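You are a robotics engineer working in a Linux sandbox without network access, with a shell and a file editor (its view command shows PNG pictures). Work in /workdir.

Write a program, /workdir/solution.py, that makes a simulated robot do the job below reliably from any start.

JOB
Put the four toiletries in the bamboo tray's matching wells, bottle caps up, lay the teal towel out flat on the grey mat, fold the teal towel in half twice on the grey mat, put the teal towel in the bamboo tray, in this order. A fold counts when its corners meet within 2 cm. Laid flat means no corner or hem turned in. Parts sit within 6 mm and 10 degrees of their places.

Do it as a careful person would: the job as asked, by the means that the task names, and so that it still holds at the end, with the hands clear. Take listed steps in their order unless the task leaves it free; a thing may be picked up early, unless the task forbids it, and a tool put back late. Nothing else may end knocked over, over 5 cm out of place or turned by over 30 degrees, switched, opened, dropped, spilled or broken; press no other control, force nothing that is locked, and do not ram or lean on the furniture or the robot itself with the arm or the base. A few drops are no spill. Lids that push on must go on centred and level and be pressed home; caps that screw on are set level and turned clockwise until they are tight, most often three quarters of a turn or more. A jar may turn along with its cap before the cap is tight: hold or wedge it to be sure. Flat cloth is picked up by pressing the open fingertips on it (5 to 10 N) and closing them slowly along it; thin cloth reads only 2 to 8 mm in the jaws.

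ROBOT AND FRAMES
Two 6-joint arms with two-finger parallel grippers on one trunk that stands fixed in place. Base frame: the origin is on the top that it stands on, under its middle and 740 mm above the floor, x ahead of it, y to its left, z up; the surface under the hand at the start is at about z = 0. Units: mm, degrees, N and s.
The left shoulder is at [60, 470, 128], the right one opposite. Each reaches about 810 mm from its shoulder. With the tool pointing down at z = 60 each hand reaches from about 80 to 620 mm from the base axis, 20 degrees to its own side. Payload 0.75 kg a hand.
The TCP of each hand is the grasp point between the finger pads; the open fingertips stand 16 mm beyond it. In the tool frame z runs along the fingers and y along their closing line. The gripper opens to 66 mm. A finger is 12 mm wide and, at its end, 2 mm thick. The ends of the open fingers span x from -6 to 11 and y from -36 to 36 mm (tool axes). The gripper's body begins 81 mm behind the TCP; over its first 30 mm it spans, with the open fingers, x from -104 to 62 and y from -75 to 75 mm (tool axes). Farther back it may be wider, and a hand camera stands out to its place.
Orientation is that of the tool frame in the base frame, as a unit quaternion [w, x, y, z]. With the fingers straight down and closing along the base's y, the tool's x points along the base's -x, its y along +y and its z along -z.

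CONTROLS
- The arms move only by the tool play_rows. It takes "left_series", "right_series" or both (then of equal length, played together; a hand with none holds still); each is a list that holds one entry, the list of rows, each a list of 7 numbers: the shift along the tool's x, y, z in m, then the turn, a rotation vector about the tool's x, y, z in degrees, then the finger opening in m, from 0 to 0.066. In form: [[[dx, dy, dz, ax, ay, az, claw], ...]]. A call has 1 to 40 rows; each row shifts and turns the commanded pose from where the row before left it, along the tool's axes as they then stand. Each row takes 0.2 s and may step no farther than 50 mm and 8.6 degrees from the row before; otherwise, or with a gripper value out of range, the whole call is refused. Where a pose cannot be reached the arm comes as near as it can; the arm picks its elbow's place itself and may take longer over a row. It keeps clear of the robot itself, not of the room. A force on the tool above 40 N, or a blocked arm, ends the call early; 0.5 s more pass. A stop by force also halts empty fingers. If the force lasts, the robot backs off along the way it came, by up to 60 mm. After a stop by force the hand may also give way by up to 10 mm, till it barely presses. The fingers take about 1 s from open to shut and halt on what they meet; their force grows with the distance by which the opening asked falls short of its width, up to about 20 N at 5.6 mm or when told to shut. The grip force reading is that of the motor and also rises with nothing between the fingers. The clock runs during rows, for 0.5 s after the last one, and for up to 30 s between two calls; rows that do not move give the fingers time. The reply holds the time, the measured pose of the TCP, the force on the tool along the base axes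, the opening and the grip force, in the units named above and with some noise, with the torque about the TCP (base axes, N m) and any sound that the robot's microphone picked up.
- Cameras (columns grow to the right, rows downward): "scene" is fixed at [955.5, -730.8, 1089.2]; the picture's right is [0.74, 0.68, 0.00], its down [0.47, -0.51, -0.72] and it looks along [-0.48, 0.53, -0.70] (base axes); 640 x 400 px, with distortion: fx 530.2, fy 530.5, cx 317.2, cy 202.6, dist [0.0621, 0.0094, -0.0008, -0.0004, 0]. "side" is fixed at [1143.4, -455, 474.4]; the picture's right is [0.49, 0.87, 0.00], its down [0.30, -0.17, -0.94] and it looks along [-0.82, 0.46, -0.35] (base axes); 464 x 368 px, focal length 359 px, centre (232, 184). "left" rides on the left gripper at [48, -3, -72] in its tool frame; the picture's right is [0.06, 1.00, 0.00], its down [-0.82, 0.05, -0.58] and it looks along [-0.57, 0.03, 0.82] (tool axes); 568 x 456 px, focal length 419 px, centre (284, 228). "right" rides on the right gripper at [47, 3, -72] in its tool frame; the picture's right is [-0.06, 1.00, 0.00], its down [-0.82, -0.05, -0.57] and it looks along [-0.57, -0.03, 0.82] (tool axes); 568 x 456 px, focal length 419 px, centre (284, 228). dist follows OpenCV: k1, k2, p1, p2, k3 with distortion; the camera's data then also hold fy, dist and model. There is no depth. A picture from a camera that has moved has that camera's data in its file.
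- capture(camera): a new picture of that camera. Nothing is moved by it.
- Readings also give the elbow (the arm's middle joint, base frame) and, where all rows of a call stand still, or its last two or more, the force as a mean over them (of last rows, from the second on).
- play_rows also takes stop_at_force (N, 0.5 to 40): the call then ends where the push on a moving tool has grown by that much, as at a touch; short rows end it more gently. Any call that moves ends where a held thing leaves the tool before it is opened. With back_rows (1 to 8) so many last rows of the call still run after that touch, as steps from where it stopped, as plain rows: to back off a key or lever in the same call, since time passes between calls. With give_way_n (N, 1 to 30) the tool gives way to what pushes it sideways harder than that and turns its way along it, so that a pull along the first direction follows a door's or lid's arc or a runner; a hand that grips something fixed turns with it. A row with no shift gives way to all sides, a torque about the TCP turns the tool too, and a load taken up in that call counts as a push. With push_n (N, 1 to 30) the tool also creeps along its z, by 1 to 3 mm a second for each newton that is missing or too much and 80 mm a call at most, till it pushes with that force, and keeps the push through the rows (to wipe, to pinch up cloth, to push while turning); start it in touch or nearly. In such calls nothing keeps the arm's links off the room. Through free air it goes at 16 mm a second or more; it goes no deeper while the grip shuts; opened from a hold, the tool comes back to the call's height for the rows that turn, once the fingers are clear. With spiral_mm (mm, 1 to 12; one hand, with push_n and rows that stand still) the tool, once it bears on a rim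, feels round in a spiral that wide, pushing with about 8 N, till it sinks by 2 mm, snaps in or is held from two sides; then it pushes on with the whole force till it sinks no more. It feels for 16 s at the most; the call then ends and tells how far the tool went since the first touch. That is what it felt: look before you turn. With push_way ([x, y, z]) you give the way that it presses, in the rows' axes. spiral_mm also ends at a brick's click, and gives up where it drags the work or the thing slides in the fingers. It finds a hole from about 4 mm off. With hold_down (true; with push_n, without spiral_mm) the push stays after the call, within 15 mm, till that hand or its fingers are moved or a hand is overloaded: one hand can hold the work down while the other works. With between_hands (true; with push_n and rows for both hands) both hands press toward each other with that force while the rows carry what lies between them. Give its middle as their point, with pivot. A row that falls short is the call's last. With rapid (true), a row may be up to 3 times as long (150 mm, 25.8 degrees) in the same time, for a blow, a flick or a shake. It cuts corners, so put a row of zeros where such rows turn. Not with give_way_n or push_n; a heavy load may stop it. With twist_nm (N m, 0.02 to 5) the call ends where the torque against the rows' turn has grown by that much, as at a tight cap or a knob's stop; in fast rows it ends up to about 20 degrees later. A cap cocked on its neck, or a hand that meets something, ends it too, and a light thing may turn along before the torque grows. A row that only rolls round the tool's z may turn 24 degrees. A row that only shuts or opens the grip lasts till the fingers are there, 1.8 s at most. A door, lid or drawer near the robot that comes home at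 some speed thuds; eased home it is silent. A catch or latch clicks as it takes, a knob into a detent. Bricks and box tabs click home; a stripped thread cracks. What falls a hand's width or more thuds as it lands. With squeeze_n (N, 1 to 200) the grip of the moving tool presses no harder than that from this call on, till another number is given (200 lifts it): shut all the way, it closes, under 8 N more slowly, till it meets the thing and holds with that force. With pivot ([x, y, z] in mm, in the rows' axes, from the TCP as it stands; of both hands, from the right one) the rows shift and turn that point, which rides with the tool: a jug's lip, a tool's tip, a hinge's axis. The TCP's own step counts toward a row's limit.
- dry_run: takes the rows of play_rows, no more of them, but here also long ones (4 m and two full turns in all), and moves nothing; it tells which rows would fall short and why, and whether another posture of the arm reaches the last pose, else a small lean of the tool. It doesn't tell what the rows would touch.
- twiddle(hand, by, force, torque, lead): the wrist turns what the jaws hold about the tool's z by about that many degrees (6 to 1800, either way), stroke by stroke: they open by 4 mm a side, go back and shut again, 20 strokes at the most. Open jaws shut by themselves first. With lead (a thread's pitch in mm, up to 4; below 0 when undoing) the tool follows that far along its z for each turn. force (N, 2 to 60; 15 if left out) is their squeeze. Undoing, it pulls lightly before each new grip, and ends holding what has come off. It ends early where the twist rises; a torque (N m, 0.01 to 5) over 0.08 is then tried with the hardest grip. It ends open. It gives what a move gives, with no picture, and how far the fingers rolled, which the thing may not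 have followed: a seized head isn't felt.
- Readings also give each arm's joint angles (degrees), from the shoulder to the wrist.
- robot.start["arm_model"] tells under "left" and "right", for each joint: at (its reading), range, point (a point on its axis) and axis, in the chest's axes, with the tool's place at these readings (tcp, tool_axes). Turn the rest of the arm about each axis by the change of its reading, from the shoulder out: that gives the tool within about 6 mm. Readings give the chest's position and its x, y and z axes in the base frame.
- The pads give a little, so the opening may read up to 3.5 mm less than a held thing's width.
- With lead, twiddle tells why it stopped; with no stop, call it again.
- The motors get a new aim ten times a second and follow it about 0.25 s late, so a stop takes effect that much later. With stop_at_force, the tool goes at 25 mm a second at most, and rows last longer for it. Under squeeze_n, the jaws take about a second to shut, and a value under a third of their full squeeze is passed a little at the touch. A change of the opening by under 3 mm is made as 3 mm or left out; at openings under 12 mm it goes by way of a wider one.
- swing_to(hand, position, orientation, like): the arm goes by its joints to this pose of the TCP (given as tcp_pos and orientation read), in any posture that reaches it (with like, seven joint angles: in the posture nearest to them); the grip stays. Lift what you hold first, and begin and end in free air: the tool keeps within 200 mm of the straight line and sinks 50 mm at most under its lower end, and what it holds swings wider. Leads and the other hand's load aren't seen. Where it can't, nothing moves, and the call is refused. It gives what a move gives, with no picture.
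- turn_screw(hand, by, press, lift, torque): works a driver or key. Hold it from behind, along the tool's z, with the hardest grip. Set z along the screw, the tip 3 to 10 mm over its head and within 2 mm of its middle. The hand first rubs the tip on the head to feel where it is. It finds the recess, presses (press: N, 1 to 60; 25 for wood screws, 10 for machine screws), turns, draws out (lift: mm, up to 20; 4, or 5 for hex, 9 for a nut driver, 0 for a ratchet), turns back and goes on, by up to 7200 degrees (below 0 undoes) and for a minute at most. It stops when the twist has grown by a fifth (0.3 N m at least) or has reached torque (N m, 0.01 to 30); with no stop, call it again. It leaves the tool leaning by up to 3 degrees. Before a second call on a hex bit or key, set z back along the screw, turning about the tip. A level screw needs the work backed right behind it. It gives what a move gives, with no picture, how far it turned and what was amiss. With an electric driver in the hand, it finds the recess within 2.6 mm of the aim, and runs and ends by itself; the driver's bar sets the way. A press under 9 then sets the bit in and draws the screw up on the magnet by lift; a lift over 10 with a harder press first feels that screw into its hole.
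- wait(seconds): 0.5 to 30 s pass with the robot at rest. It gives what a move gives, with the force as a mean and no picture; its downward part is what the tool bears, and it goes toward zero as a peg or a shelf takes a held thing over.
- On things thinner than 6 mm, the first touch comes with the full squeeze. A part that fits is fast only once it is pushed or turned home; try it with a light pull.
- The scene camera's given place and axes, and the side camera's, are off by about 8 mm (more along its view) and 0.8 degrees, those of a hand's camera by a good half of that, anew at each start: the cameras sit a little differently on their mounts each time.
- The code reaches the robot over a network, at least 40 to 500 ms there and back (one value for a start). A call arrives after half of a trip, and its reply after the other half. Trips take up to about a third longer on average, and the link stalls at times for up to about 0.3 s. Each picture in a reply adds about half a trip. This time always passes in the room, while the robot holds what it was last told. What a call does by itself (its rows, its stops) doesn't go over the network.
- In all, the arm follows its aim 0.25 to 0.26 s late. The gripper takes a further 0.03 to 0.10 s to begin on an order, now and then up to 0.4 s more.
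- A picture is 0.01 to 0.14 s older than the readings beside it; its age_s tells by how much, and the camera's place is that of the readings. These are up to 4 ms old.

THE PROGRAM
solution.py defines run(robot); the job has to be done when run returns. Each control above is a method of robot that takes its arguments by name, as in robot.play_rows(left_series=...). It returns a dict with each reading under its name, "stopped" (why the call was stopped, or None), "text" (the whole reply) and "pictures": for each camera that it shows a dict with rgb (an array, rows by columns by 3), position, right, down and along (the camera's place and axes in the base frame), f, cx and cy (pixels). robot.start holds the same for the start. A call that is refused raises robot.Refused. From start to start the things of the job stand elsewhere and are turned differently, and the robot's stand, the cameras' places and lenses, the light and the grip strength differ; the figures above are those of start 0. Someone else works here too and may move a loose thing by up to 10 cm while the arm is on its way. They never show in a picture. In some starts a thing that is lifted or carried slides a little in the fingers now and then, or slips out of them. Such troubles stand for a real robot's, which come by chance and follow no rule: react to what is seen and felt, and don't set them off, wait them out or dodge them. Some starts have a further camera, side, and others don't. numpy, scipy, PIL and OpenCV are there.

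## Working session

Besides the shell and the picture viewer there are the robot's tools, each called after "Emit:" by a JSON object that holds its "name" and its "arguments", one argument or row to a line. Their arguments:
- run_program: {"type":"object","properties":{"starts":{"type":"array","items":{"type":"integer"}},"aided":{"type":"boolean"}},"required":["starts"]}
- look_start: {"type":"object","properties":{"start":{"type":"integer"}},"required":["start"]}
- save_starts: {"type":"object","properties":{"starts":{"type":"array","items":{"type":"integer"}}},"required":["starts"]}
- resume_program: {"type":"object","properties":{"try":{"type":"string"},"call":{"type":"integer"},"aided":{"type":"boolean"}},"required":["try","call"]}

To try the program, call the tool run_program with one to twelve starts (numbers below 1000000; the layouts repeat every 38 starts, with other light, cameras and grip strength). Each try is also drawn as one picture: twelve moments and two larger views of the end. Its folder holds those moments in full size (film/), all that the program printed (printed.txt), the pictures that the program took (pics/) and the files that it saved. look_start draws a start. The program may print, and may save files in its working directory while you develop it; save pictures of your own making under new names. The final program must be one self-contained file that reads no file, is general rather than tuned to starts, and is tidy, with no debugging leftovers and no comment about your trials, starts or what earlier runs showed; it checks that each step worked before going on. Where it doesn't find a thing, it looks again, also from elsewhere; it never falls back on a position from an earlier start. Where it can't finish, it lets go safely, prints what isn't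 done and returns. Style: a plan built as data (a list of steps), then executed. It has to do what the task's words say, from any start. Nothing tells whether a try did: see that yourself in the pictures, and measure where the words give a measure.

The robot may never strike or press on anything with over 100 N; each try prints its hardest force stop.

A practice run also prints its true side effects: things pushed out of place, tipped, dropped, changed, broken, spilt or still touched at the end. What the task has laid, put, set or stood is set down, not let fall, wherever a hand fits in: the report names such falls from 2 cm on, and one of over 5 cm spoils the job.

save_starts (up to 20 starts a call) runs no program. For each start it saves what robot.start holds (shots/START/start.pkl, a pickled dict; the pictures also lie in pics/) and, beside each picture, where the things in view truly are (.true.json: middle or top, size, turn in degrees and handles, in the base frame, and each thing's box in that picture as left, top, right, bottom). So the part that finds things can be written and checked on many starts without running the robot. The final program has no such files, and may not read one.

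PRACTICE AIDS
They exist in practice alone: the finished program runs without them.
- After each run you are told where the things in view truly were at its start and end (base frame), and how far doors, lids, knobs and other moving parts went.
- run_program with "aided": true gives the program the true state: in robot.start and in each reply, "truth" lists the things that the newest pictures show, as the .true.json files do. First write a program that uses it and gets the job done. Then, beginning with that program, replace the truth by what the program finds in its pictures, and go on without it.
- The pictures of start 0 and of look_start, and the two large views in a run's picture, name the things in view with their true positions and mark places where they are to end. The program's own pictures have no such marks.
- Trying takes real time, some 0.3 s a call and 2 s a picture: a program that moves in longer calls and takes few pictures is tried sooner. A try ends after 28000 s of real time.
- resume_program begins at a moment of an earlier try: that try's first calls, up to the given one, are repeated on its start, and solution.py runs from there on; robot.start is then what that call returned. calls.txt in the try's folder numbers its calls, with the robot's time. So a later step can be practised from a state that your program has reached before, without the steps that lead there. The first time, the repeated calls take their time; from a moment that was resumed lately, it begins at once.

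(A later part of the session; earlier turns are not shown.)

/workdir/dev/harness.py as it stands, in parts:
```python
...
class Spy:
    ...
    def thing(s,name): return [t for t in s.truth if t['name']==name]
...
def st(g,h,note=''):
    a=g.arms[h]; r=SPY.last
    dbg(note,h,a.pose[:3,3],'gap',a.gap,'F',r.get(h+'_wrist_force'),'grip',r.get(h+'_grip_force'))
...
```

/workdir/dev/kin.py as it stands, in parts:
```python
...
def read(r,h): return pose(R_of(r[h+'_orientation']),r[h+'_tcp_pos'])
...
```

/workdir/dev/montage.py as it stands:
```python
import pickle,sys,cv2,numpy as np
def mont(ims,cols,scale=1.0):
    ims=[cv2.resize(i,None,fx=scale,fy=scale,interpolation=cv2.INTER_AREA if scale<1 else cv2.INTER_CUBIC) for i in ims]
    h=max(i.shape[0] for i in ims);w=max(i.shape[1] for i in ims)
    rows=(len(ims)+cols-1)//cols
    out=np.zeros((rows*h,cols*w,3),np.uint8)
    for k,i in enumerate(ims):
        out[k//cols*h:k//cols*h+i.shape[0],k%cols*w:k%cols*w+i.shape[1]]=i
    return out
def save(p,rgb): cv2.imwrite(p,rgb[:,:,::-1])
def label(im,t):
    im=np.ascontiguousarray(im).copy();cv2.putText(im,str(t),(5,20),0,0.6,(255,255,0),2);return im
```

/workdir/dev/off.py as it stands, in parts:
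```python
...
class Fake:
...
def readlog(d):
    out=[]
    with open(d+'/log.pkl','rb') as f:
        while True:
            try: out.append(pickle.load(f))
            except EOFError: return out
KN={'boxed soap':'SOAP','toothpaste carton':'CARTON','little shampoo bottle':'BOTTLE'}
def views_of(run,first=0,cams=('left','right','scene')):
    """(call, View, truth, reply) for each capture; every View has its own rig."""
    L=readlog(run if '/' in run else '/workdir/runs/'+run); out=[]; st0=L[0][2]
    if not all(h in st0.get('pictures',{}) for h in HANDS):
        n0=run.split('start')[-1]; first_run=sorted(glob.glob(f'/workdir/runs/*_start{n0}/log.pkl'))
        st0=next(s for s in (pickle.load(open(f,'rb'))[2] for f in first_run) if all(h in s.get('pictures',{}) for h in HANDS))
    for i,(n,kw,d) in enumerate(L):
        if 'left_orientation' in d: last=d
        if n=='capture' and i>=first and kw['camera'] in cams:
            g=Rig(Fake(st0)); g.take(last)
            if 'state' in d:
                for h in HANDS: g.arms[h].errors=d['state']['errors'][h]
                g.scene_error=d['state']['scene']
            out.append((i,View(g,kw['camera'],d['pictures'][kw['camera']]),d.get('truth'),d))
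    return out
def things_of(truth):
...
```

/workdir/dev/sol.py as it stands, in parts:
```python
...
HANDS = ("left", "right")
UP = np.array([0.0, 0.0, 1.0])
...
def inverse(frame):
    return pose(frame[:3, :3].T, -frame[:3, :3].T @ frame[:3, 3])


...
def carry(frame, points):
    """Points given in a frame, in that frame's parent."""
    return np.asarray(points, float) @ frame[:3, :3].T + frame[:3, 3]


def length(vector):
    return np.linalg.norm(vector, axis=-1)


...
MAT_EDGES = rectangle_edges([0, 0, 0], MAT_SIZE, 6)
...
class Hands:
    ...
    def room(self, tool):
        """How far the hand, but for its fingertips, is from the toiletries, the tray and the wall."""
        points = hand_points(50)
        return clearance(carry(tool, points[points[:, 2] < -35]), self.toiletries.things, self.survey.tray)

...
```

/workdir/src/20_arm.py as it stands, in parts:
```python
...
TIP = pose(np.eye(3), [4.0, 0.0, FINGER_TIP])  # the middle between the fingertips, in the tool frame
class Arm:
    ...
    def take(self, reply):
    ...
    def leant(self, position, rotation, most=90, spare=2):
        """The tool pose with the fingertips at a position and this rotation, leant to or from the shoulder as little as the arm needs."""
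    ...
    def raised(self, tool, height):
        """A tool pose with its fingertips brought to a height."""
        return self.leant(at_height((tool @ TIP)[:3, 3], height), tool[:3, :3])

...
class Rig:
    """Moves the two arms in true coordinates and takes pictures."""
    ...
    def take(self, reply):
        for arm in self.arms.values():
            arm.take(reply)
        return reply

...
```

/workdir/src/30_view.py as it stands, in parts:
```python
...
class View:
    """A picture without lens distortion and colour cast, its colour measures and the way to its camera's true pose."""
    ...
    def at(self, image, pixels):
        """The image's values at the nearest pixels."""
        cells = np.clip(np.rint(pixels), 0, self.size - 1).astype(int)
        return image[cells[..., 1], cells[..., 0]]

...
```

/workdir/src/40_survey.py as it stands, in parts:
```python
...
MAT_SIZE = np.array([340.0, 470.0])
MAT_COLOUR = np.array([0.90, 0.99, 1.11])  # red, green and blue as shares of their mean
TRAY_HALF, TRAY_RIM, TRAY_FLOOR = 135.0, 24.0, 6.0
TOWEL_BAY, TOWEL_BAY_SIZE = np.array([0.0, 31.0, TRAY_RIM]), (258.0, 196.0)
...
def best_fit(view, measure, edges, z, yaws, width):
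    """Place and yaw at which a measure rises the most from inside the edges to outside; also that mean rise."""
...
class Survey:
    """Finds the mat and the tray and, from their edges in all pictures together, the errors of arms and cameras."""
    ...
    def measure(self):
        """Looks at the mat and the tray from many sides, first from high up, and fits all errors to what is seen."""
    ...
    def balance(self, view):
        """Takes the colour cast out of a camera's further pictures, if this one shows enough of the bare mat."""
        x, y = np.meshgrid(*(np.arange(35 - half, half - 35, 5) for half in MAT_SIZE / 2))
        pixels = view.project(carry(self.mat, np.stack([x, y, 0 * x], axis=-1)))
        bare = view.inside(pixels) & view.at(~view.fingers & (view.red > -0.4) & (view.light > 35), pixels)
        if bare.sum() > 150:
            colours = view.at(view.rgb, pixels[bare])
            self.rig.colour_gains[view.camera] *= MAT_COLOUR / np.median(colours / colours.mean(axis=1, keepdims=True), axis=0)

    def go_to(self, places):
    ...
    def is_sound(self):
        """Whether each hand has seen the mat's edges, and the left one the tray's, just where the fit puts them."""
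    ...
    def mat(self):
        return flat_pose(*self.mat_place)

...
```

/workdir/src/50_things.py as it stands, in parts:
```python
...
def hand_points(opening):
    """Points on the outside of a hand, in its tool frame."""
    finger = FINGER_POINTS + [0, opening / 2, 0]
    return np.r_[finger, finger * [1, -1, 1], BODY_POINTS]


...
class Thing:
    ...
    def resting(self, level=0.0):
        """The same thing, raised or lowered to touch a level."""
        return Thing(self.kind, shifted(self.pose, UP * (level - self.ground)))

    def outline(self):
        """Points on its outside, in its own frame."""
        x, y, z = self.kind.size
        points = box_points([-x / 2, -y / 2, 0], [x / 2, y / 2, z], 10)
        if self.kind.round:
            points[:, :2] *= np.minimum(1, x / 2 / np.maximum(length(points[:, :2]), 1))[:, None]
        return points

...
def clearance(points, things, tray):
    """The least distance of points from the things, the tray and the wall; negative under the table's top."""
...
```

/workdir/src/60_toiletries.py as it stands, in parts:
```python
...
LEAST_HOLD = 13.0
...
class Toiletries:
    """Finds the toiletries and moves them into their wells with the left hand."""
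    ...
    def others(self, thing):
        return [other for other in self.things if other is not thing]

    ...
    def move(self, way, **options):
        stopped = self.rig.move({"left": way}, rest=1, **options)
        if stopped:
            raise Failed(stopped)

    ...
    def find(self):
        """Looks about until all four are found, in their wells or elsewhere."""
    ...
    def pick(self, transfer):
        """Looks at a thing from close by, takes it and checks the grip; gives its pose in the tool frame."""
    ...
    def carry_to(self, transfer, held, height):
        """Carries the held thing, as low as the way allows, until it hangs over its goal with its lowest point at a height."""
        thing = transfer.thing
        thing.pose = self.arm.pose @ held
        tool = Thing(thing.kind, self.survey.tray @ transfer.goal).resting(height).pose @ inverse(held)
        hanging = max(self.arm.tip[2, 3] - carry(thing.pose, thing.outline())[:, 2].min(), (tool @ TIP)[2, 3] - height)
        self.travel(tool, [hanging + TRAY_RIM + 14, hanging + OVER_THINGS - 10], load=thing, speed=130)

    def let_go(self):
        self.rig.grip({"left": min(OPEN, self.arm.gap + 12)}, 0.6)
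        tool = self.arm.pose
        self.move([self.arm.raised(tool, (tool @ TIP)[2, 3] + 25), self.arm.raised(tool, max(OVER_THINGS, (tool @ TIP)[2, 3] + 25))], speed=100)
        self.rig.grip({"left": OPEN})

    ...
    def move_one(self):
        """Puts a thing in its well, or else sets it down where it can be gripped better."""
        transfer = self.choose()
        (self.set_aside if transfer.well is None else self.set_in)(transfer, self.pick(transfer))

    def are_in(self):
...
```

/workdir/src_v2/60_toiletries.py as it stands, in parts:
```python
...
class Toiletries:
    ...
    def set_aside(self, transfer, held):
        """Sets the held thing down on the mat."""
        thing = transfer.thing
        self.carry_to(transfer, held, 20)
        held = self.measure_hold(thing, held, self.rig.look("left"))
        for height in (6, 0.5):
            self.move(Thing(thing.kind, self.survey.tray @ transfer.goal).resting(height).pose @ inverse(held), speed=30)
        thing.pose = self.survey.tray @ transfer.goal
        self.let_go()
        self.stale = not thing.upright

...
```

```bash
cd /workdir; python3 - <<'EOF'
def sub(f,a,b,n=1):
    s=open(f).read(); assert s.count(a)>=1,(f,a); open(f,'w').write(s.replace(a,b) if n==0 else s.replace(a,b,n))
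sub('src/60_toiletries.py','''            tool = Thing(thing.kind, self.survey.tray @ transfer.goal).resting(height).pose @ inverse(held)
            self.move(self.arm.leant((tool @ TIP)[:3, 3], tool[:3, :3], most=12, spare=0), speed=30)
''','''            self.move(Thing(thing.kind, self.survey.tray @ transfer.goal).resting(height).pose @ inverse(held), speed=30)
''')
sub('src/60_toiletries.py','''        (self.set_aside if transfer.well is None else self.set_in)(transfer, self.pick(transfer))
''','''        held = self.pick(transfer)
        try:
            (self.set_aside if transfer.well is None else self.set_in)(transfer, held)
        except Failed:
            if self.arm.opening == 0 and self.arm.gap > LEAST_HOLD:
                self.lower(transfer.thing, held)
            raise
''')
sub('src/60_toiletries.py','''    def let_go(self):
''','''    def lower(self, thing, held):
        """Brings the held thing straight down as far as there is room."""
        tool = self.arm.pose
        points = carry(tool, np.r_[hand_points(self.arm.gap), carry(held, thing.outline())])
        drop = next(drop for drop in itertools.count(0, 2) if clearance(points - UP * drop, self.others(thing), self.survey.tray) < 6)
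        if drop:
            self.move(self.arm.raised(tool, (tool @ TIP)[2, 3] - drop), speed=40)

    def let_go(self):
''')
s=open('dev/off.py').read()
s=s.replace('''            if 'state' in d:
                for h in HANDS: g.arms[h].errors=d['state']['errors'][h]
                g.scene_error=d['state']['scene']
            out.append''','''            if 'state' in d:
                for h in HANDS: g.arms[h].errors=d['state']['errors'][h]
                g.scene_error=d['state']['scene']
            g.colour_gains=gains
            out.append''')
s=s.replace('''    for i,(n,kw,d) in enumerate(L):
        if 'left_orientation' in d: last=d''','''    gains=gains_of(st0) if BALANCE[0] else Rig(Fake(st0)).colour_gains
    for i,(n,kw,d) in enumerate(L):
        if 'left_orientation' in d: last=d''')
s=s.replace('''def views_of(''','''BALANCE=[True]
def gains_of(st):
    g=Rig(Fake(st)); sv=Survey(g); scene=View(g,'scene',st['pictures']['scene'])
    sv.mat_place=best_fit(scene, np.clip(scene.yellow, -0.15, 0.25), MAT_EDGES, 0, range(-20, 21, 2), 7)[0]
    for c in g.colour_gains: sv.balance(View(g,c,st['pictures'][c]))
    return g.colour_gains
def views_of(''')
open('dev/off.py','w').write(s)
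EOF
python3 dev/build.py; cat dev/harness.py; cat dev/fake.py; cat runs/044_start1009/calls.txt | head -50
```

```text
import pickle as _pk, time as _tm, traceback as _tb
np.set_printoptions(precision=1,suppress=True,linewidth=200)
class Spy:
    def __init__(s,robot):
        s._r=robot; s.start=s.start0=robot.start; s.Refused=robot.Refused; s.n=0; s.truth=robot.start.get('truth'); s.t=0; s.t0=_tm.time()
        s.f=open('log.pkl','wb'); _pk.dump(('start',{},robot.start),s.f); s.dbg=open('dbg.txt','w'); s.rig=None
        globals()['SPY']=s
    def __getattr__(s,name):
        fn=getattr(s._r,name)
        def call(**kw):
            r=fn(**kw); s.n+=1; s.t=r.get('time_s',s.t); s.last=r
            if r.get('truth'): s.truth=r['truth']
            d={k:v for k,v in r.items() if k!='text'}
            if s.rig: d['state']=dict(errors={h:a.errors.copy() for h,a in s.rig.arms.items()},scene=s.rig.scene_error.copy(),cmd={h:a.command.copy() for h,a in s.rig.arms.items()})
            _pk.dump((name,kw,d),s.f); s.f.flush()
            if r['stopped']: dbg('STOP',r['stopped'])
            for k in r:
                if 'short' in k: dbg('SHORT',k,r[k])
            return r
        return call
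    def thing(s,name): return [t for t in s.truth if t['name']==name]
def dbg(*a):
    print(f'[{SPY.n} {SPY.t:.0f}s]',*a,file=SPY.dbg,flush=True)
def readlog(d):
    out=[]
    with open(d+'/log.pkl','rb') as f:
        while True:
            try: out.append(_pk.load(f))
            except EOFError: return out
def tw():
    t=SPY.thing('teal towel') if SPY.truth else None
    return t[0] if t else None
def twc():
    t=tw(); return np.array(t['own_corners']) if t else None
def snap(g,cams=('scene',),note=''):
    vs=[g.look(c) for c in cams]; t=tw()
    dbg(note,'corners',t and t['own_corners'],'open',t and t.get('lies_open'),'top',t and t['top_z'])
    return vs
def st(g,h,note=''):
    a=g.arms[h]; r=SPY.last
    dbg(note,h,a.pose[:3,3],'gap',a.gap,'F',r.get(h+'_wrist_force'),'grip',r.get(h+'_grip_force'))
def keep(g,sv,name='state.pkl',**more):
    _pk.dump(dict(n=SPY.n,start=SPY.start0,errors={h:a.errors for h,a in g.arms.items()},scene=g.scene_error,cmd={h:a.command for h,a in g.arms.items()},opening={h:a.opening for h,a in g.arms.items()},mat=sv.mat_place,tray=sv.tray_place,more=more),open(name,'wb'))
    dbg('KEPT',name,'call',SPY.n)
class _R: pass
def restore(robot,path):
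    d=_pk.load(open(path,'rb')); f=_R(); f.start=d['start']; g=Rig(f); g.robot=robot; robot.rig=g; robot.start0=d['start']; robot.n=d['n']
    for h,a in g.arms.items(): a.errors=d['errors'][h]; a.command=d['cmd'][h]; a.opening=d['opening'][h]
    g.scene_error=d['scene']; g.take(robot.wait(seconds=0.5))
    sv=Survey.__new__(Survey); sv.rig=g; sv.views=[]; sv.mat_place=d['mat']; sv.tray_place=d['tray']
    return g,sv,d['more']

def note(*a):
    dbg(*[round(float(x),2) if isinstance(x,(float,np.floating)) else x for x in a])
def truth_note(o):
    t=tw()
    if not t: return ''
    return f"open {t['lies_open']} top {t['top_z']} own {np.array(t['own_corners']).astype(int).tolist()} seen {[(*c.point[:2].round().astype(int).tolist(),round(c.angle)) for c in o.corners()]}"
def truth_now(g):
    g.look('scene'); t=tw()
    return t and np.array(t['own_corners']).astype(int).tolist()
def quad_note(o):
    cs,stray=o.quad(); P=np.array([c.point[:2] for c in cs]); C=twc()
    d=np.linalg.norm(C[:,None,:2]-C[None,:,:2],axis=2)
    dbg('QUAD',P.round().astype(int).tolist(),'sides',length(P-np.roll(P,1,axis=0)),'ang',[round(c.angle) for c in cs],'stray',round(stray,1),'pairs',d[np.triu_indices(4,1)].round().astype(int).tolist())
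"""A kinematic stand-in: executes rows exactly, so that programs can be dry-tested offline."""
import sys; sys.path.insert(0,'/workdir/dev')
from chk_moves import *
import sol
class Kin:
    class Refused(Exception): pass
    def __init__(s,g): s.g=g; s.gap={h:66. for h in HANDS}; s.cloth=4.; s.room=1e9
    def reply(s):
        r={'stopped':None}
        for h,a in s.g.arms.items():
            T=a.links(a.next)[2]; q=Rotation.from_matrix(T[:3,:3]).as_quat()
            r.update({h+'_orientation':np.roll(q,1),h+'_tcp_pos':T[:3,3],h+'_finger_gap':max(s.cloth,a.opening),h+'_wrist_force':[0,0,12],h+'_joint angles':np.insert(np.degrees(a.next),2,0)})
        return r
    def play_rows(s,**k): return s.reply()
    def wait(s,**k): return s.reply()
def kinematic(g,T):
    k=Kin(g); g.robot=k
    for a in g.arms.values():
        a.next=a.joints.copy()
        def commands(path,push=0.0,a=a):
            a.next=np.array(path[-1])
            for j in path:
                P=carry(a.true_pose(np.array(j)),hand_points(a.opening)); r=min(t.distance(P).min() for t in T.toiletries.things)
                k.room=min(k.room,r)
            return list(path)
        a.commands=commands
    return k
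def shape(T,corners):
    o=Outline.__new__(Outline); c=np.array([at_height(p,0) for p in corners]); o.points=np.concatenate([np.linspace(a,b,int(length(b-a)/2),endpoint=False) for a,b in zip(c,np.roll(c,-1,0))])
    o.seen=np.ones(len(o.points),bool); o.open=cv2.contourArea(o.points[:,:2].astype(np.float32))/283/418; o.middle=c.mean(0); o.shades={}; return o
def rect(x0,x1,y0,y1): return [(x0,y0),(x1,y0),(x1,y1),(x0,y1)]
def seated(T):
    return [Thing(k,T.survey.tray@pose(np.eye(3),at_height(w,k.floor))) for k in KINDS for w in k.wells]
if __name__=='__main__':
  sol.note=lambda *a: print('     ',*a) if a[0] in('MOVE','pinch') else 0
  sol.tw=lambda:None
  for run in sys.argv[1:]:
    i,vs,o,t=looks(run)[0]; T=towel_for(run,vs); k=kinematic(T.rig,T); x,y=T.survey.mat_place[:2]; T.toiletries.things=seated(T); T.rig.arms['left'].wall=T.survey.tray_place[1]+285; print(run,x,y)
    RealOutline=sol.Outline
    def go(name,f,*shapes):
        t0=time.time(); k.room=1e9; shapes=list(shapes)
        T.outline=lambda z=0: shapes.pop(0) if len(shapes)>1 else shapes[0]
        try: f(); print('  ok',name,round(time.time()-t0,1),'room',round(k.room))
        except Failed as e: print('  FAILED',name,e); T.hands.holds.clear()
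        T.hands.travel({},{})
    T.rig.look=lambda cam: None
    go('draw',T.open_up,o)
    go('diag',T.open_up,shape(T,[(400,-440),(440,-200),(290,60),(250,-150)]))
    go('spread',T.open_up,shape(T,[(410,-465),(430,-46),(165,-24),(160,-150)]))
    go('spread2',T.open_up,shape(T,rect(200,480,y-208,y+208)))
    class O:
        def __init__(s,*a,**k): pass
        def corner_near(s,p,r=0): return p
    sol.Outline=O
    go('fold1',T.fold_along,shape(T,rect(x-150,x+133,y-209,y+209)))
    k.cloth=7
    go('fold2',T.fold_across,shape(T,rect(x-135,x+5,y-209,y+209)),shape(T,rect(x-135,x+5,-358,60)))
    k.cloth=12; T.toiletries.look_round=lambda *a:0; T.look=lambda:[]; T.toiletries.look_from=lambda *a:0
    go('pack',T.pack,shape(T,rect(x-135,x+10,-145,60)))
    k.cloth=4
    for h in HANDS: go('strip '+h,lambda:T.hands.strip(h),o)
    T.last=Move({}); go('fetch',T.open_up,shape(T,rect(x-100,x+50,y+330,y+480)))
    sol.Outline=RealOutline
1 0.1 s capture
2 3.1 s play_rows
3 3.2 s capture
4 3.5 s capture
5 8.7 s play_rows
6 8.9 s capture
7 9.1 s capture
8 13.0 s play_rows
9 13.2 s capture
10 13.4 s capture
11 16.2 s play_rows
12 16.4 s capture
13 16.7 s capture
14 21.1 s play_rows
15 21.3 s capture
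16 21.6 s capture
17 24.2 s play_rows
18 24.3 s capture
19 24.6 s capture
20 27.4 s play_rows
21 27.6 s capture
22 27.9 s capture
23 32.3 s play_rows
24 36.2 s play_rows
25 36.4 s capture
26 38.6 s play_rows
27 38.8 s capture
28 40.8 s play_rows
29 40.9 s capture
30 43.3 s play_rows
31 43.5 s capture
32 46.3 s play_rows
33 46.5 s capture
34 51.1 s play_rows
35 51.3 s capture
36 53.9 s play_rows
37 54.0 s capture
38 62.2 s play_rows
39 62.4 s capture
40 64.8 s play_rows
41 65.0 s capture
42 67.2 s play_rows
43 67.3 s capture
44 71.3 s play_rows
45 71.5 s capture
```

```bash
cd /workdir; cat > dev/chk_degrade.py <<'EOF'
import sys,time; sys.path.insert(0,'/workdir/dev')
from off import *
sol.note=lambda *a: LOG.append(a)
LOG=[]
def degrade(p,gain=1,blur=0,noise=0,cast=(1,1,1),rng=np.random.default_rng(0)):
    im=p['rgb'].astype(np.float32)
    if blur: im=cv2.GaussianBlur(im,(0,0),blur)
    im=im*gain*np.float32(cast)
    if noise: im=im+rng.normal(0,noise,im.shape)
    return {**p,'rgb':np.clip(im,0,255).round().astype(np.uint8)}
def replay(run,cams=('left','right','scene'),**how):
    L=readlog('/workdir/runs/'+run); st=L[0][2]; g=Rig(Fake(st)); q={c:[] for c in ('left','right','scene')}; last=st
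    for n,kw,d in L[1:]:
        if 'left_orientation' in d: last=d
        if n=='capture' and kw['camera'] in q: q[kw['camera']].append((d['pictures'][kw['camera']],last))
    old=L[2][0]!='capture'
    if old:
        for c in q: q[c].insert(0,(st['pictures'][c],st))
    def look(c):
        p,last=q[c].pop(0); g.take(last); return View(g,c,degrade(p,**how) if c in cams else p)
    g.look=look; sv=Survey(g); sv.go_to=lambda p:0; sv.measure(); LOG.clear(); ok=sv.is_sound(); counts=list(LOG[-1][1].values())
    T=Toiletries(g,sv); T.look_from=lambda *a: look('left'); LOG.clear()
    old=sol.SEARCH_VIEWS; sol.SEARCH_VIEWS=old[:1]
    try: T.find(); res='found'
    except Failed as f: res=str(f)
    sol.SEARCH_VIEWS=old
    truth=np.array([t['centre'] for t in st['truth'] if t['name'] in KN])
    c=[(a[1][:4],round(float(a[5]),2),round(float(length(truth-a[3]).min()),1)) for a in LOG if a[0]=='  cand']
    print(run,how,'mat',sv.mat_place,'tray',sv.tray_place,counts,res,'good',[x for x in c if x[2]<8][:5],'worst false',max([x[1] for x in c if x[2]>=8]+[0]),flush=True)
    return g,sv,T
if __name__=='__main__':
    for run in sys.argv[2:]:
        for how in eval(sys.argv[1]):
            try: replay(run,**how)
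            except Exception as e: print(run,how,'EXC',repr(e))
EOF
time timeout 550 python3 dev/chk_degrade.py "[{},dict(gain=0.55),dict(gain=1.6),dict(blur=1.5),dict(noise=8),dict(cast=(1.15,1,0.83))]" 044_start1009 044_start1006
```

```text
044_start1009 {} mat [432.83 -30.06   0.12] tray [384.73 360.38   0.12] [377, 615, 795] found good [('sham', 0.93, 3.4), ('sham', 0.93, 3.3), ('sham', 0.88, 3.9), ('soap', 1.0, 3.0), ('toot', 0.93, 4.4)] worst false 0.23
044_start1009 {'gain': 0.55} mat [432.83 -30.07   0.12] tray [384.73 360.38   0.12] [377, 613, 795] not found: soap good [('sham', 0.91, 3.3), ('sham', 0.91, 3.3), ('sham', 0.86, 3.9), ('soap', 0.64, 3.0), ('toot', 0.88, 4.5)] worst false 0.29
044_start1009 {'gain': 1.6} mat [432.86 -30.06   0.12] tray [384.74 360.39   0.12] [378, 607, 796] not found: toothpaste good [('sham', 0.83, 3.1), ('sham', 0.82, 3.2), ('sham', 0.72, 3.9), ('soap', 0.99, 3.0), ('toot', 0.5, 4.2)] worst false 0.25
044_start1009 {'blur': 1.5} mat [432.89 -29.9    0.13] tray [384.58 360.44   0.14] [373, 609, 785] found good [('sham', 0.91, 3.2), ('sham', 0.91, 3.2), ('sham', 0.83, 4.3), ('soap', 0.99, 3.1), ('toot', 0.83, 4.8)] worst false 0.29
044_start1009 {'noise': 8} mat [432.88 -30.04   0.12] tray [384.77 360.39   0.12] [372, 595, 798] found good [('sham', 0.92, 3.5), ('sham', 0.91, 3.9), ('soap', 0.94, 2.6), ('toot', 0.92, 4.5)] worst false 0.49
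044_start1009 {'cast': (1.15, 1, 0.83)} mat [432.84 -30.06   0.12] tray [384.73 360.38   0.12] [377, 615, 795] found good [('sham', 0.93, 3.4), ('sham', 0.92, 3.3), ('sham', 0.88, 3.9), ('soap', 1.0, 3.0), ('toot', 0.93, 4.4)] worst false 0.31
044_start1006 {} mat [436.76  20.65  -0.05] tray [390.47 410.63  -0.04] [361, 535, 782] found good [('sham', 0.92, 2.1), ('sham', 0.92, 2.1), ('sham', 0.86, 1.9), ('sham', 0.86, 1.9), ('soap', 0.99, 2.3)] worst false 0.2
044_start1006 {'gain': 0.55} mat [436.76  20.65  -0.05] tray [390.47 410.63  -0.04] [361, 535, 782] found good [('sham', 0.91, 2.2), ('sham', 0.91, 2.2), ('sham', 0.86, 1.9), ('sham', 0.85, 1.9), ('soap', 0.73, 2.2)] worst false 0.31
044_start1006 {'gain': 1.6} mat [436.56  20.61  -0.05] tray [390.26 410.61  -0.03] [304, 365, 759] found good [('sham', 0.91, 2.0), ('sham', 0.91, 2.0), ('sham', 0.84, 1.7), ('sham', 0.84, 1.7), ('soap', 0.68, 2.2)] worst false 0.48
044_start1006 {'blur': 1.5} mat [436.73  20.48  -0.06] tray [390.5  410.37  -0.06] [357, 533, 775] found good [('sham', 0.87, 2.1), ('sham', 0.87, 2.1), ('sham', 0.86, 1.9), ('sham', 0.86, 1.9), ('soap', 0.95, 2.4)] worst false 0.21
044_start1006 {'noise': 8} mat [436.8   20.61  -0.05] tray [390.54 410.59  -0.04] [357, 530, 785] found good [('sham', 0.94, 2.1), ('sham', 0.93, 2.2), ('sham', 0.87, 2.0), ('sham', 0.87, 2.0), ('soap', 0.92, 2.4)] worst false 0.52
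044_start1006 {'cast': (1.15, 1, 0.83)} mat [436.76  20.65  -0.05] tray [390.46 410.63  -0.04] [361, 535, 782] found good [('sham', 0.92, 2.1), ('sham', 0.92, 2.1), ('sham', 0.86, 1.9), ('sham', 0.86, 1.9), ('soap', 0.99, 2.3)] worst false 0.21
real	1m13.555s
user	1m33.085s
sys	0m1.417s
```

```bash
cd /workdir; cat > dev/quality.py <<'EOF'
import sys,json,glob,re,os
import numpy as np,cv2
np.set_printoptions(precision=2,suppress=True,linewidth=200)
rows={}
for d in sorted(glob.glob('runs/*_start*'))+sorted(glob.glob('shots/*')):
    n=int(re.findall(r'\d+',d)[-1])
    if n in rows or not os.path.exists(d+'/pics/000_scene.png'): continue
    r=[]
    for c in ('left','right','scene'):
        im=cv2.imread(f'{d}/pics/000_{c}.png').astype(np.float32).mean(axis=2)
        hp=im-cv2.GaussianBlur(im,(0,0),1.5); noise=1.48*np.median(np.abs(hp))
        g1=np.hypot(*np.gradient(cv2.GaussianBlur(im,(0,0),0.5))); g2=np.hypot(*np.gradient(cv2.GaussianBlur(im,(0,0),2)))
        k=g2>np.percentile(g2,99); r+= [np.median(im),noise,np.percentile(g1[k],90)/np.percentile(g2[k],90)]
    rows[n]=r
A=np.array(list(rows.values())); N=list(rows)
for j,name in enumerate([f'{c} {q}' for c in ('left','right','scene') for q in ('light','noise','sharp')]):
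    o=np.argsort(A[:,j]); print(name,'median',round(float(np.median(A[:,j])),2),'low',[(N[i],round(float(A[i,j]),2)) for i in o[:4]],'high',[(N[i],round(float(A[i,j]),2)) for i in o[-4:]])
EOF
timeout 300 python3 dev/quality.py; timeout 300 python3 dev/casts.py | tail -27
```

```text
left light median 76.67 low [(1041, 53.67), (5019, 58.0), (32, 58.33), (33, 61.33)] high [(35, 99.0), (5007, 99.67), (25, 103.67), (61, 104.67)]
left noise median 1.3 low [(67, 0.72), (6, 0.75), (66, 0.76), (1031, 0.76)] high [(64, 2.36), (1038, 2.37), (5005, 2.38), (5003, 2.51)]
left sharp median 2.4 low [(1039, 1.79), (1, 1.86), (1027, 1.87), (5002, 1.89)] high [(1003, 2.98), (17, 3.02), (5015, 3.03), (5000, 3.11)]
right light median 76.33 low [(66, 46.67), (1001, 48.0), (19, 49.67), (22, 50.33)] high [(5002, 92.0), (5007, 92.67), (65, 97.67), (2, 151.67)]
right noise median 1.21 low [(23, 0.64), (73, 0.71), (5014, 0.72), (1047, 0.72)] high [(58, 2.27), (6, 2.3), (40, 2.33), (1001, 2.38)]
right sharp median 2.43 low [(1009, 1.82), (1044, 1.9), (71, 1.91), (1046, 1.97)] high [(1038, 2.86), (19, 2.88), (48, 2.88), (10, 2.99)]
scene light median 83.83 low [(5010, 51.33), (23, 58.67), (1027, 62.0), (29, 63.33)] high [(1031, 119.0), (30, 122.33), (35, 128.83), (5015, 129.33)]
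scene noise median 1.74 low [(5012, 0.97), (54, 1.03), (8, 1.04), (5003, 1.09)] high [(73, 2.78), (40, 2.81), (22, 2.89), (21, 2.9)]
scene sharp median 2.46 low [(5005, 2.04), (61, 2.09), (1047, 2.11), (1049, 2.14)] high [(5012, 2.81), (1046, 2.83), (32, 2.85), (5001, 2.9)]
 1049 | l   65 -0.15 -0.06    89  0.25  0.13 | r   82 -0.14 -0.05    60  0.14  0.12 | s   83 -0.15 -0.07   142  0.21  0.07
 5000 | l   90 -0.16 -0.07    50  0.06  0.08 | r   73 -0.16 -0.07    38  0.04  0.02 | s   72 -0.13 -0.06   118  0.22  0.12
 5001 | l   73 -0.12 -0.06    56  0.22  0.23 | r   80 -0.13 -0.07    43  0.04  0.01 | s   69 -0.06 -0.03   112  0.31  0.14
 5002 | l   95 -0.25 -0.13   101  0.17  0.05 | r  102 -0.23 -0.11   100 -0.18 -0.09 | s   95 -0.20 -0.09   157  0.18  0.05
 5003 | l   83 -0.16 -0.07    57  0.22  0.12 | r   89 -0.16 -0.09    45 -0.04 -0.04 | s   78 -0.16 -0.09   126  0.20  0.05
 5004 | l   65 -0.11 -0.05    99  0.30  0.15 | r   83 -0.12 -0.07    43  0.01 -0.03 | s   78 -0.12 -0.06   136  0.25  0.06
 5005 | l   83 -0.10 -0.07    82  0.28  0.18 | r   79 -0.11 -0.10    38  0.04 -0.05 | s   67 -0.07 -0.05   112  0.29  0.09
 5006 | l  101 -0.17 -0.13    57  0.02  0.01 | r  107 -0.02 -0.01    52  0.17  0.08 | s   96 -0.02 -0.02   123  0.34  0.16
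 5007 | l  103 -0.17 -0.11    59  0.06  0.08 | r  102 -0.13 -0.09    48  0.04 -0.03 | s   92 -0.15 -0.10   151  0.21  0.03
 5008 | l   85 -0.21 -0.14    51 -0.01  0.01 | r   99 -0.09 -0.05    49  0.05  0.00 | s   83 -0.13 -0.07   128  0.23  0.08
 5009 | l   91 -0.18 -0.11    45  0.07  0.01 | r   90 -0.11 -0.08    52  0.11  0.10 | s   87 -0.16 -0.10   149  0.21  0.02
 5010 | l   76 -0.09 -0.05    90  0.28  0.13 | r   82 -0.09 -0.07    40  0.05 -0.01 | s   64 -0.05 -0.02   116  0.32  0.12
 5011 | l   89 -0.17 -0.08   106  0.22  0.06 | r   83 -0.16 -0.08    42 -0.01 -0.03 | s   81 -0.17 -0.07   146  0.20  0.04
 5012 | l   81 -0.12 -0.08    98  0.26  0.10 | r   92 -0.14 -0.09    45 -0.01 -0.04 | s   76 -0.15 -0.07   133  0.22  0.05
 5013 | l   89 -0.17 -0.11    73  0.22  0.09 | r   97 -0.14 -0.09    48 -0.02 -0.05 | s   91 -0.18 -0.11   147  0.19  0.02
 5014 | l   99 -0.12 -0.06   136  0.26  0.11 | r   76 -0.13 -0.05    42  0.05  0.08 | s   79 -0.15 -0.07   133  0.23  0.06
 5015 | l   87 -0.17 -0.08    79  0.19  0.17 | r   93 -0.20 -0.12    54 -0.02  0.01 | s   89 -0.19 -0.10   148  0.17  0.03
 5016 | l   84 -0.14 -0.09    89  0.24  0.12 | r  105 -0.14 -0.10    49  0.09  0.02 | s   89 -0.17 -0.09   132  0.21  0.05
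 5017 | l   91 -0.15 -0.05    84  0.31  0.21 | r   89 -0.22 -0.12    39  0.00 -0.03 | s   72 -0.18 -0.08   104  0.17  0.04
 5018 | l   91 -0.25 -0.16    50  0.02  0.03 | r   88 -0.17 -0.09    53  0.07  0.13 | s   94 -0.18 -0.10   136  0.20  0.06
 5019 | l   63 -0.14 -0.07    86  0.25  0.09 | r   88 -0.18 -0.12    44  0.02 -0.04 | s   74 -0.15 -0.11   131  0.22  0.00
left 0 [83.07 -0.15 -0.09] [9.54 0.04 0.03] [59.14 -0.34 -0.22] [107.48  -0.07  -0.02]
left 1 [83.94  0.2   0.11] [23.81  0.08  0.05] [44.65 -0.06 -0.07] [136.66   0.31   0.24]
right 0 [88.57 -0.15 -0.08] [11.51  0.04  0.03] [68.86 -0.26 -0.16] [164.62  -0.02  -0.01]
right 1 [50.99  0.03  0.02] [15.3   0.07  0.07] [37.51 -0.18 -0.12] [125.38   0.25   0.22]
scene 0 [79.61 -0.14 -0.08] [9.01 0.04 0.03] [59.26 -0.26 -0.18] [103.25  -0.01   0.  ]
scene 1 [132.59   0.23   0.06] [15.25  0.04  0.04] [83.83  0.04 -0.07] [172.63   0.34   0.16]
```

```bash
cd /workdir; python3 - <<'EOF'
def sub(f,a,b,n=1):
    s=open(f).read(); assert s.count(a)>=1,(f,a); open(f,'w').write(s.replace(a,b) if n==0 else s.replace(a,b,n))
sub('src/40_survey.py','''            colours = view.at(view.rgb, pixels[bare])
            self.rig.colour_gains[view.camera] *= MAT_COLOUR / np.median(colours / colours.mean(axis=1, keepdims=True), axis=0)
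''','''            colour = np.median(view.at(view.rgb, pixels[bare]), axis=0)
            self.rig.colour_gains[view.camera] *= MAT_COLOUR / colour * max(1, colour.mean() / MAT_COLOUR.mean())
''')
sub('src/40_survey.py','''MAT_COLOUR = np.array([0.90, 0.99, 1.11])  # red, green and blue as shares of their mean
''','''MAT_COLOUR = np.array([67.5, 74.3, 83.2])
''')
sub('src/40_survey.py','"""Takes the colour cast out of a camera\'s further pictures, if this one shows enough of the bare mat."""','"""Sets a camera\'s gains so that the mat has its own colour and is not too dark, if the view shows enough of it."""')
sub('src/40_survey.py','(view.light > 35)','(view.light > 30)')
EOF
python3 dev/build.py; timeout 300 python3 dev/chk_degrade.py "[{},dict(gain=0.55)]" 044_start1009; cat runs/042_start1049/printed.txt; grep -n "stop\|force" runs/042_start1049/calls.txt | head; cat runs/042_start1047/printed.txt; wc -l runs/042_start1049/calls.txt; ls runs/042_start1049/film
```

```text
044_start1009 {} mat [432.83 -30.06   0.12] tray [384.73 360.38   0.12] [377, 615, 795] found good [('sham', 0.93, 3.4), ('sham', 0.93, 3.3), ('sham', 0.88, 3.9), ('soap', 1.0, 3.0), ('toot', 0.93, 4.4)] worst false 0.23
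044_start1009 {'gain': 0.55} mat [432.84 -30.06   0.12] tray [384.73 360.38   0.12] [377, 615, 795] found good [('sham', 0.92, 3.3), ('sham', 0.92, 3.3), ('sham', 0.88, 3.9), ('soap', 1.0, 3.0), ('toot', 0.93, 4.5)] worst false 0.31
done: find the mat and the tray
done: put the toiletries in their wells
lay the towel out flat on the mat: stopped in row 5 (right hand): the force on the tool passed its limit at 40 N (the readings are from after the stop); the commanded pose is now the measured one
done: lay the towel out flat on the mat
to do again: lay the towel out flat on the mat
lay the towel out flat on the mat: the fingers hold more than one layer
lay the towel out flat on the mat: the right hand has no hold on the towel
done: lay the towel out flat on the mat
done: fold the towel in half
done: fold the towel in half again
done: put the towel in the tray
done: leave the toiletries in their wells
the job is done
done: find the mat and the tray
done: put the toiletries in their wells
lay the towel out flat on the mat: the fingers hold more than one layer
done: lay the towel out flat on the mat
done: fold the towel in half
done: fold the towel in half again
done: put the towel in the tray
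done: leave the toiletries in their wells
the job is done
405 runs/042_start1049/calls.txt
00_0s.png
01_71s.png
02_124s.png
03_221s.png
04_296s.png
05_413s.png
06_480s.png
07_571s.png
08_620s.png
09_699s.png
10_746s.png
11_771s.png
```

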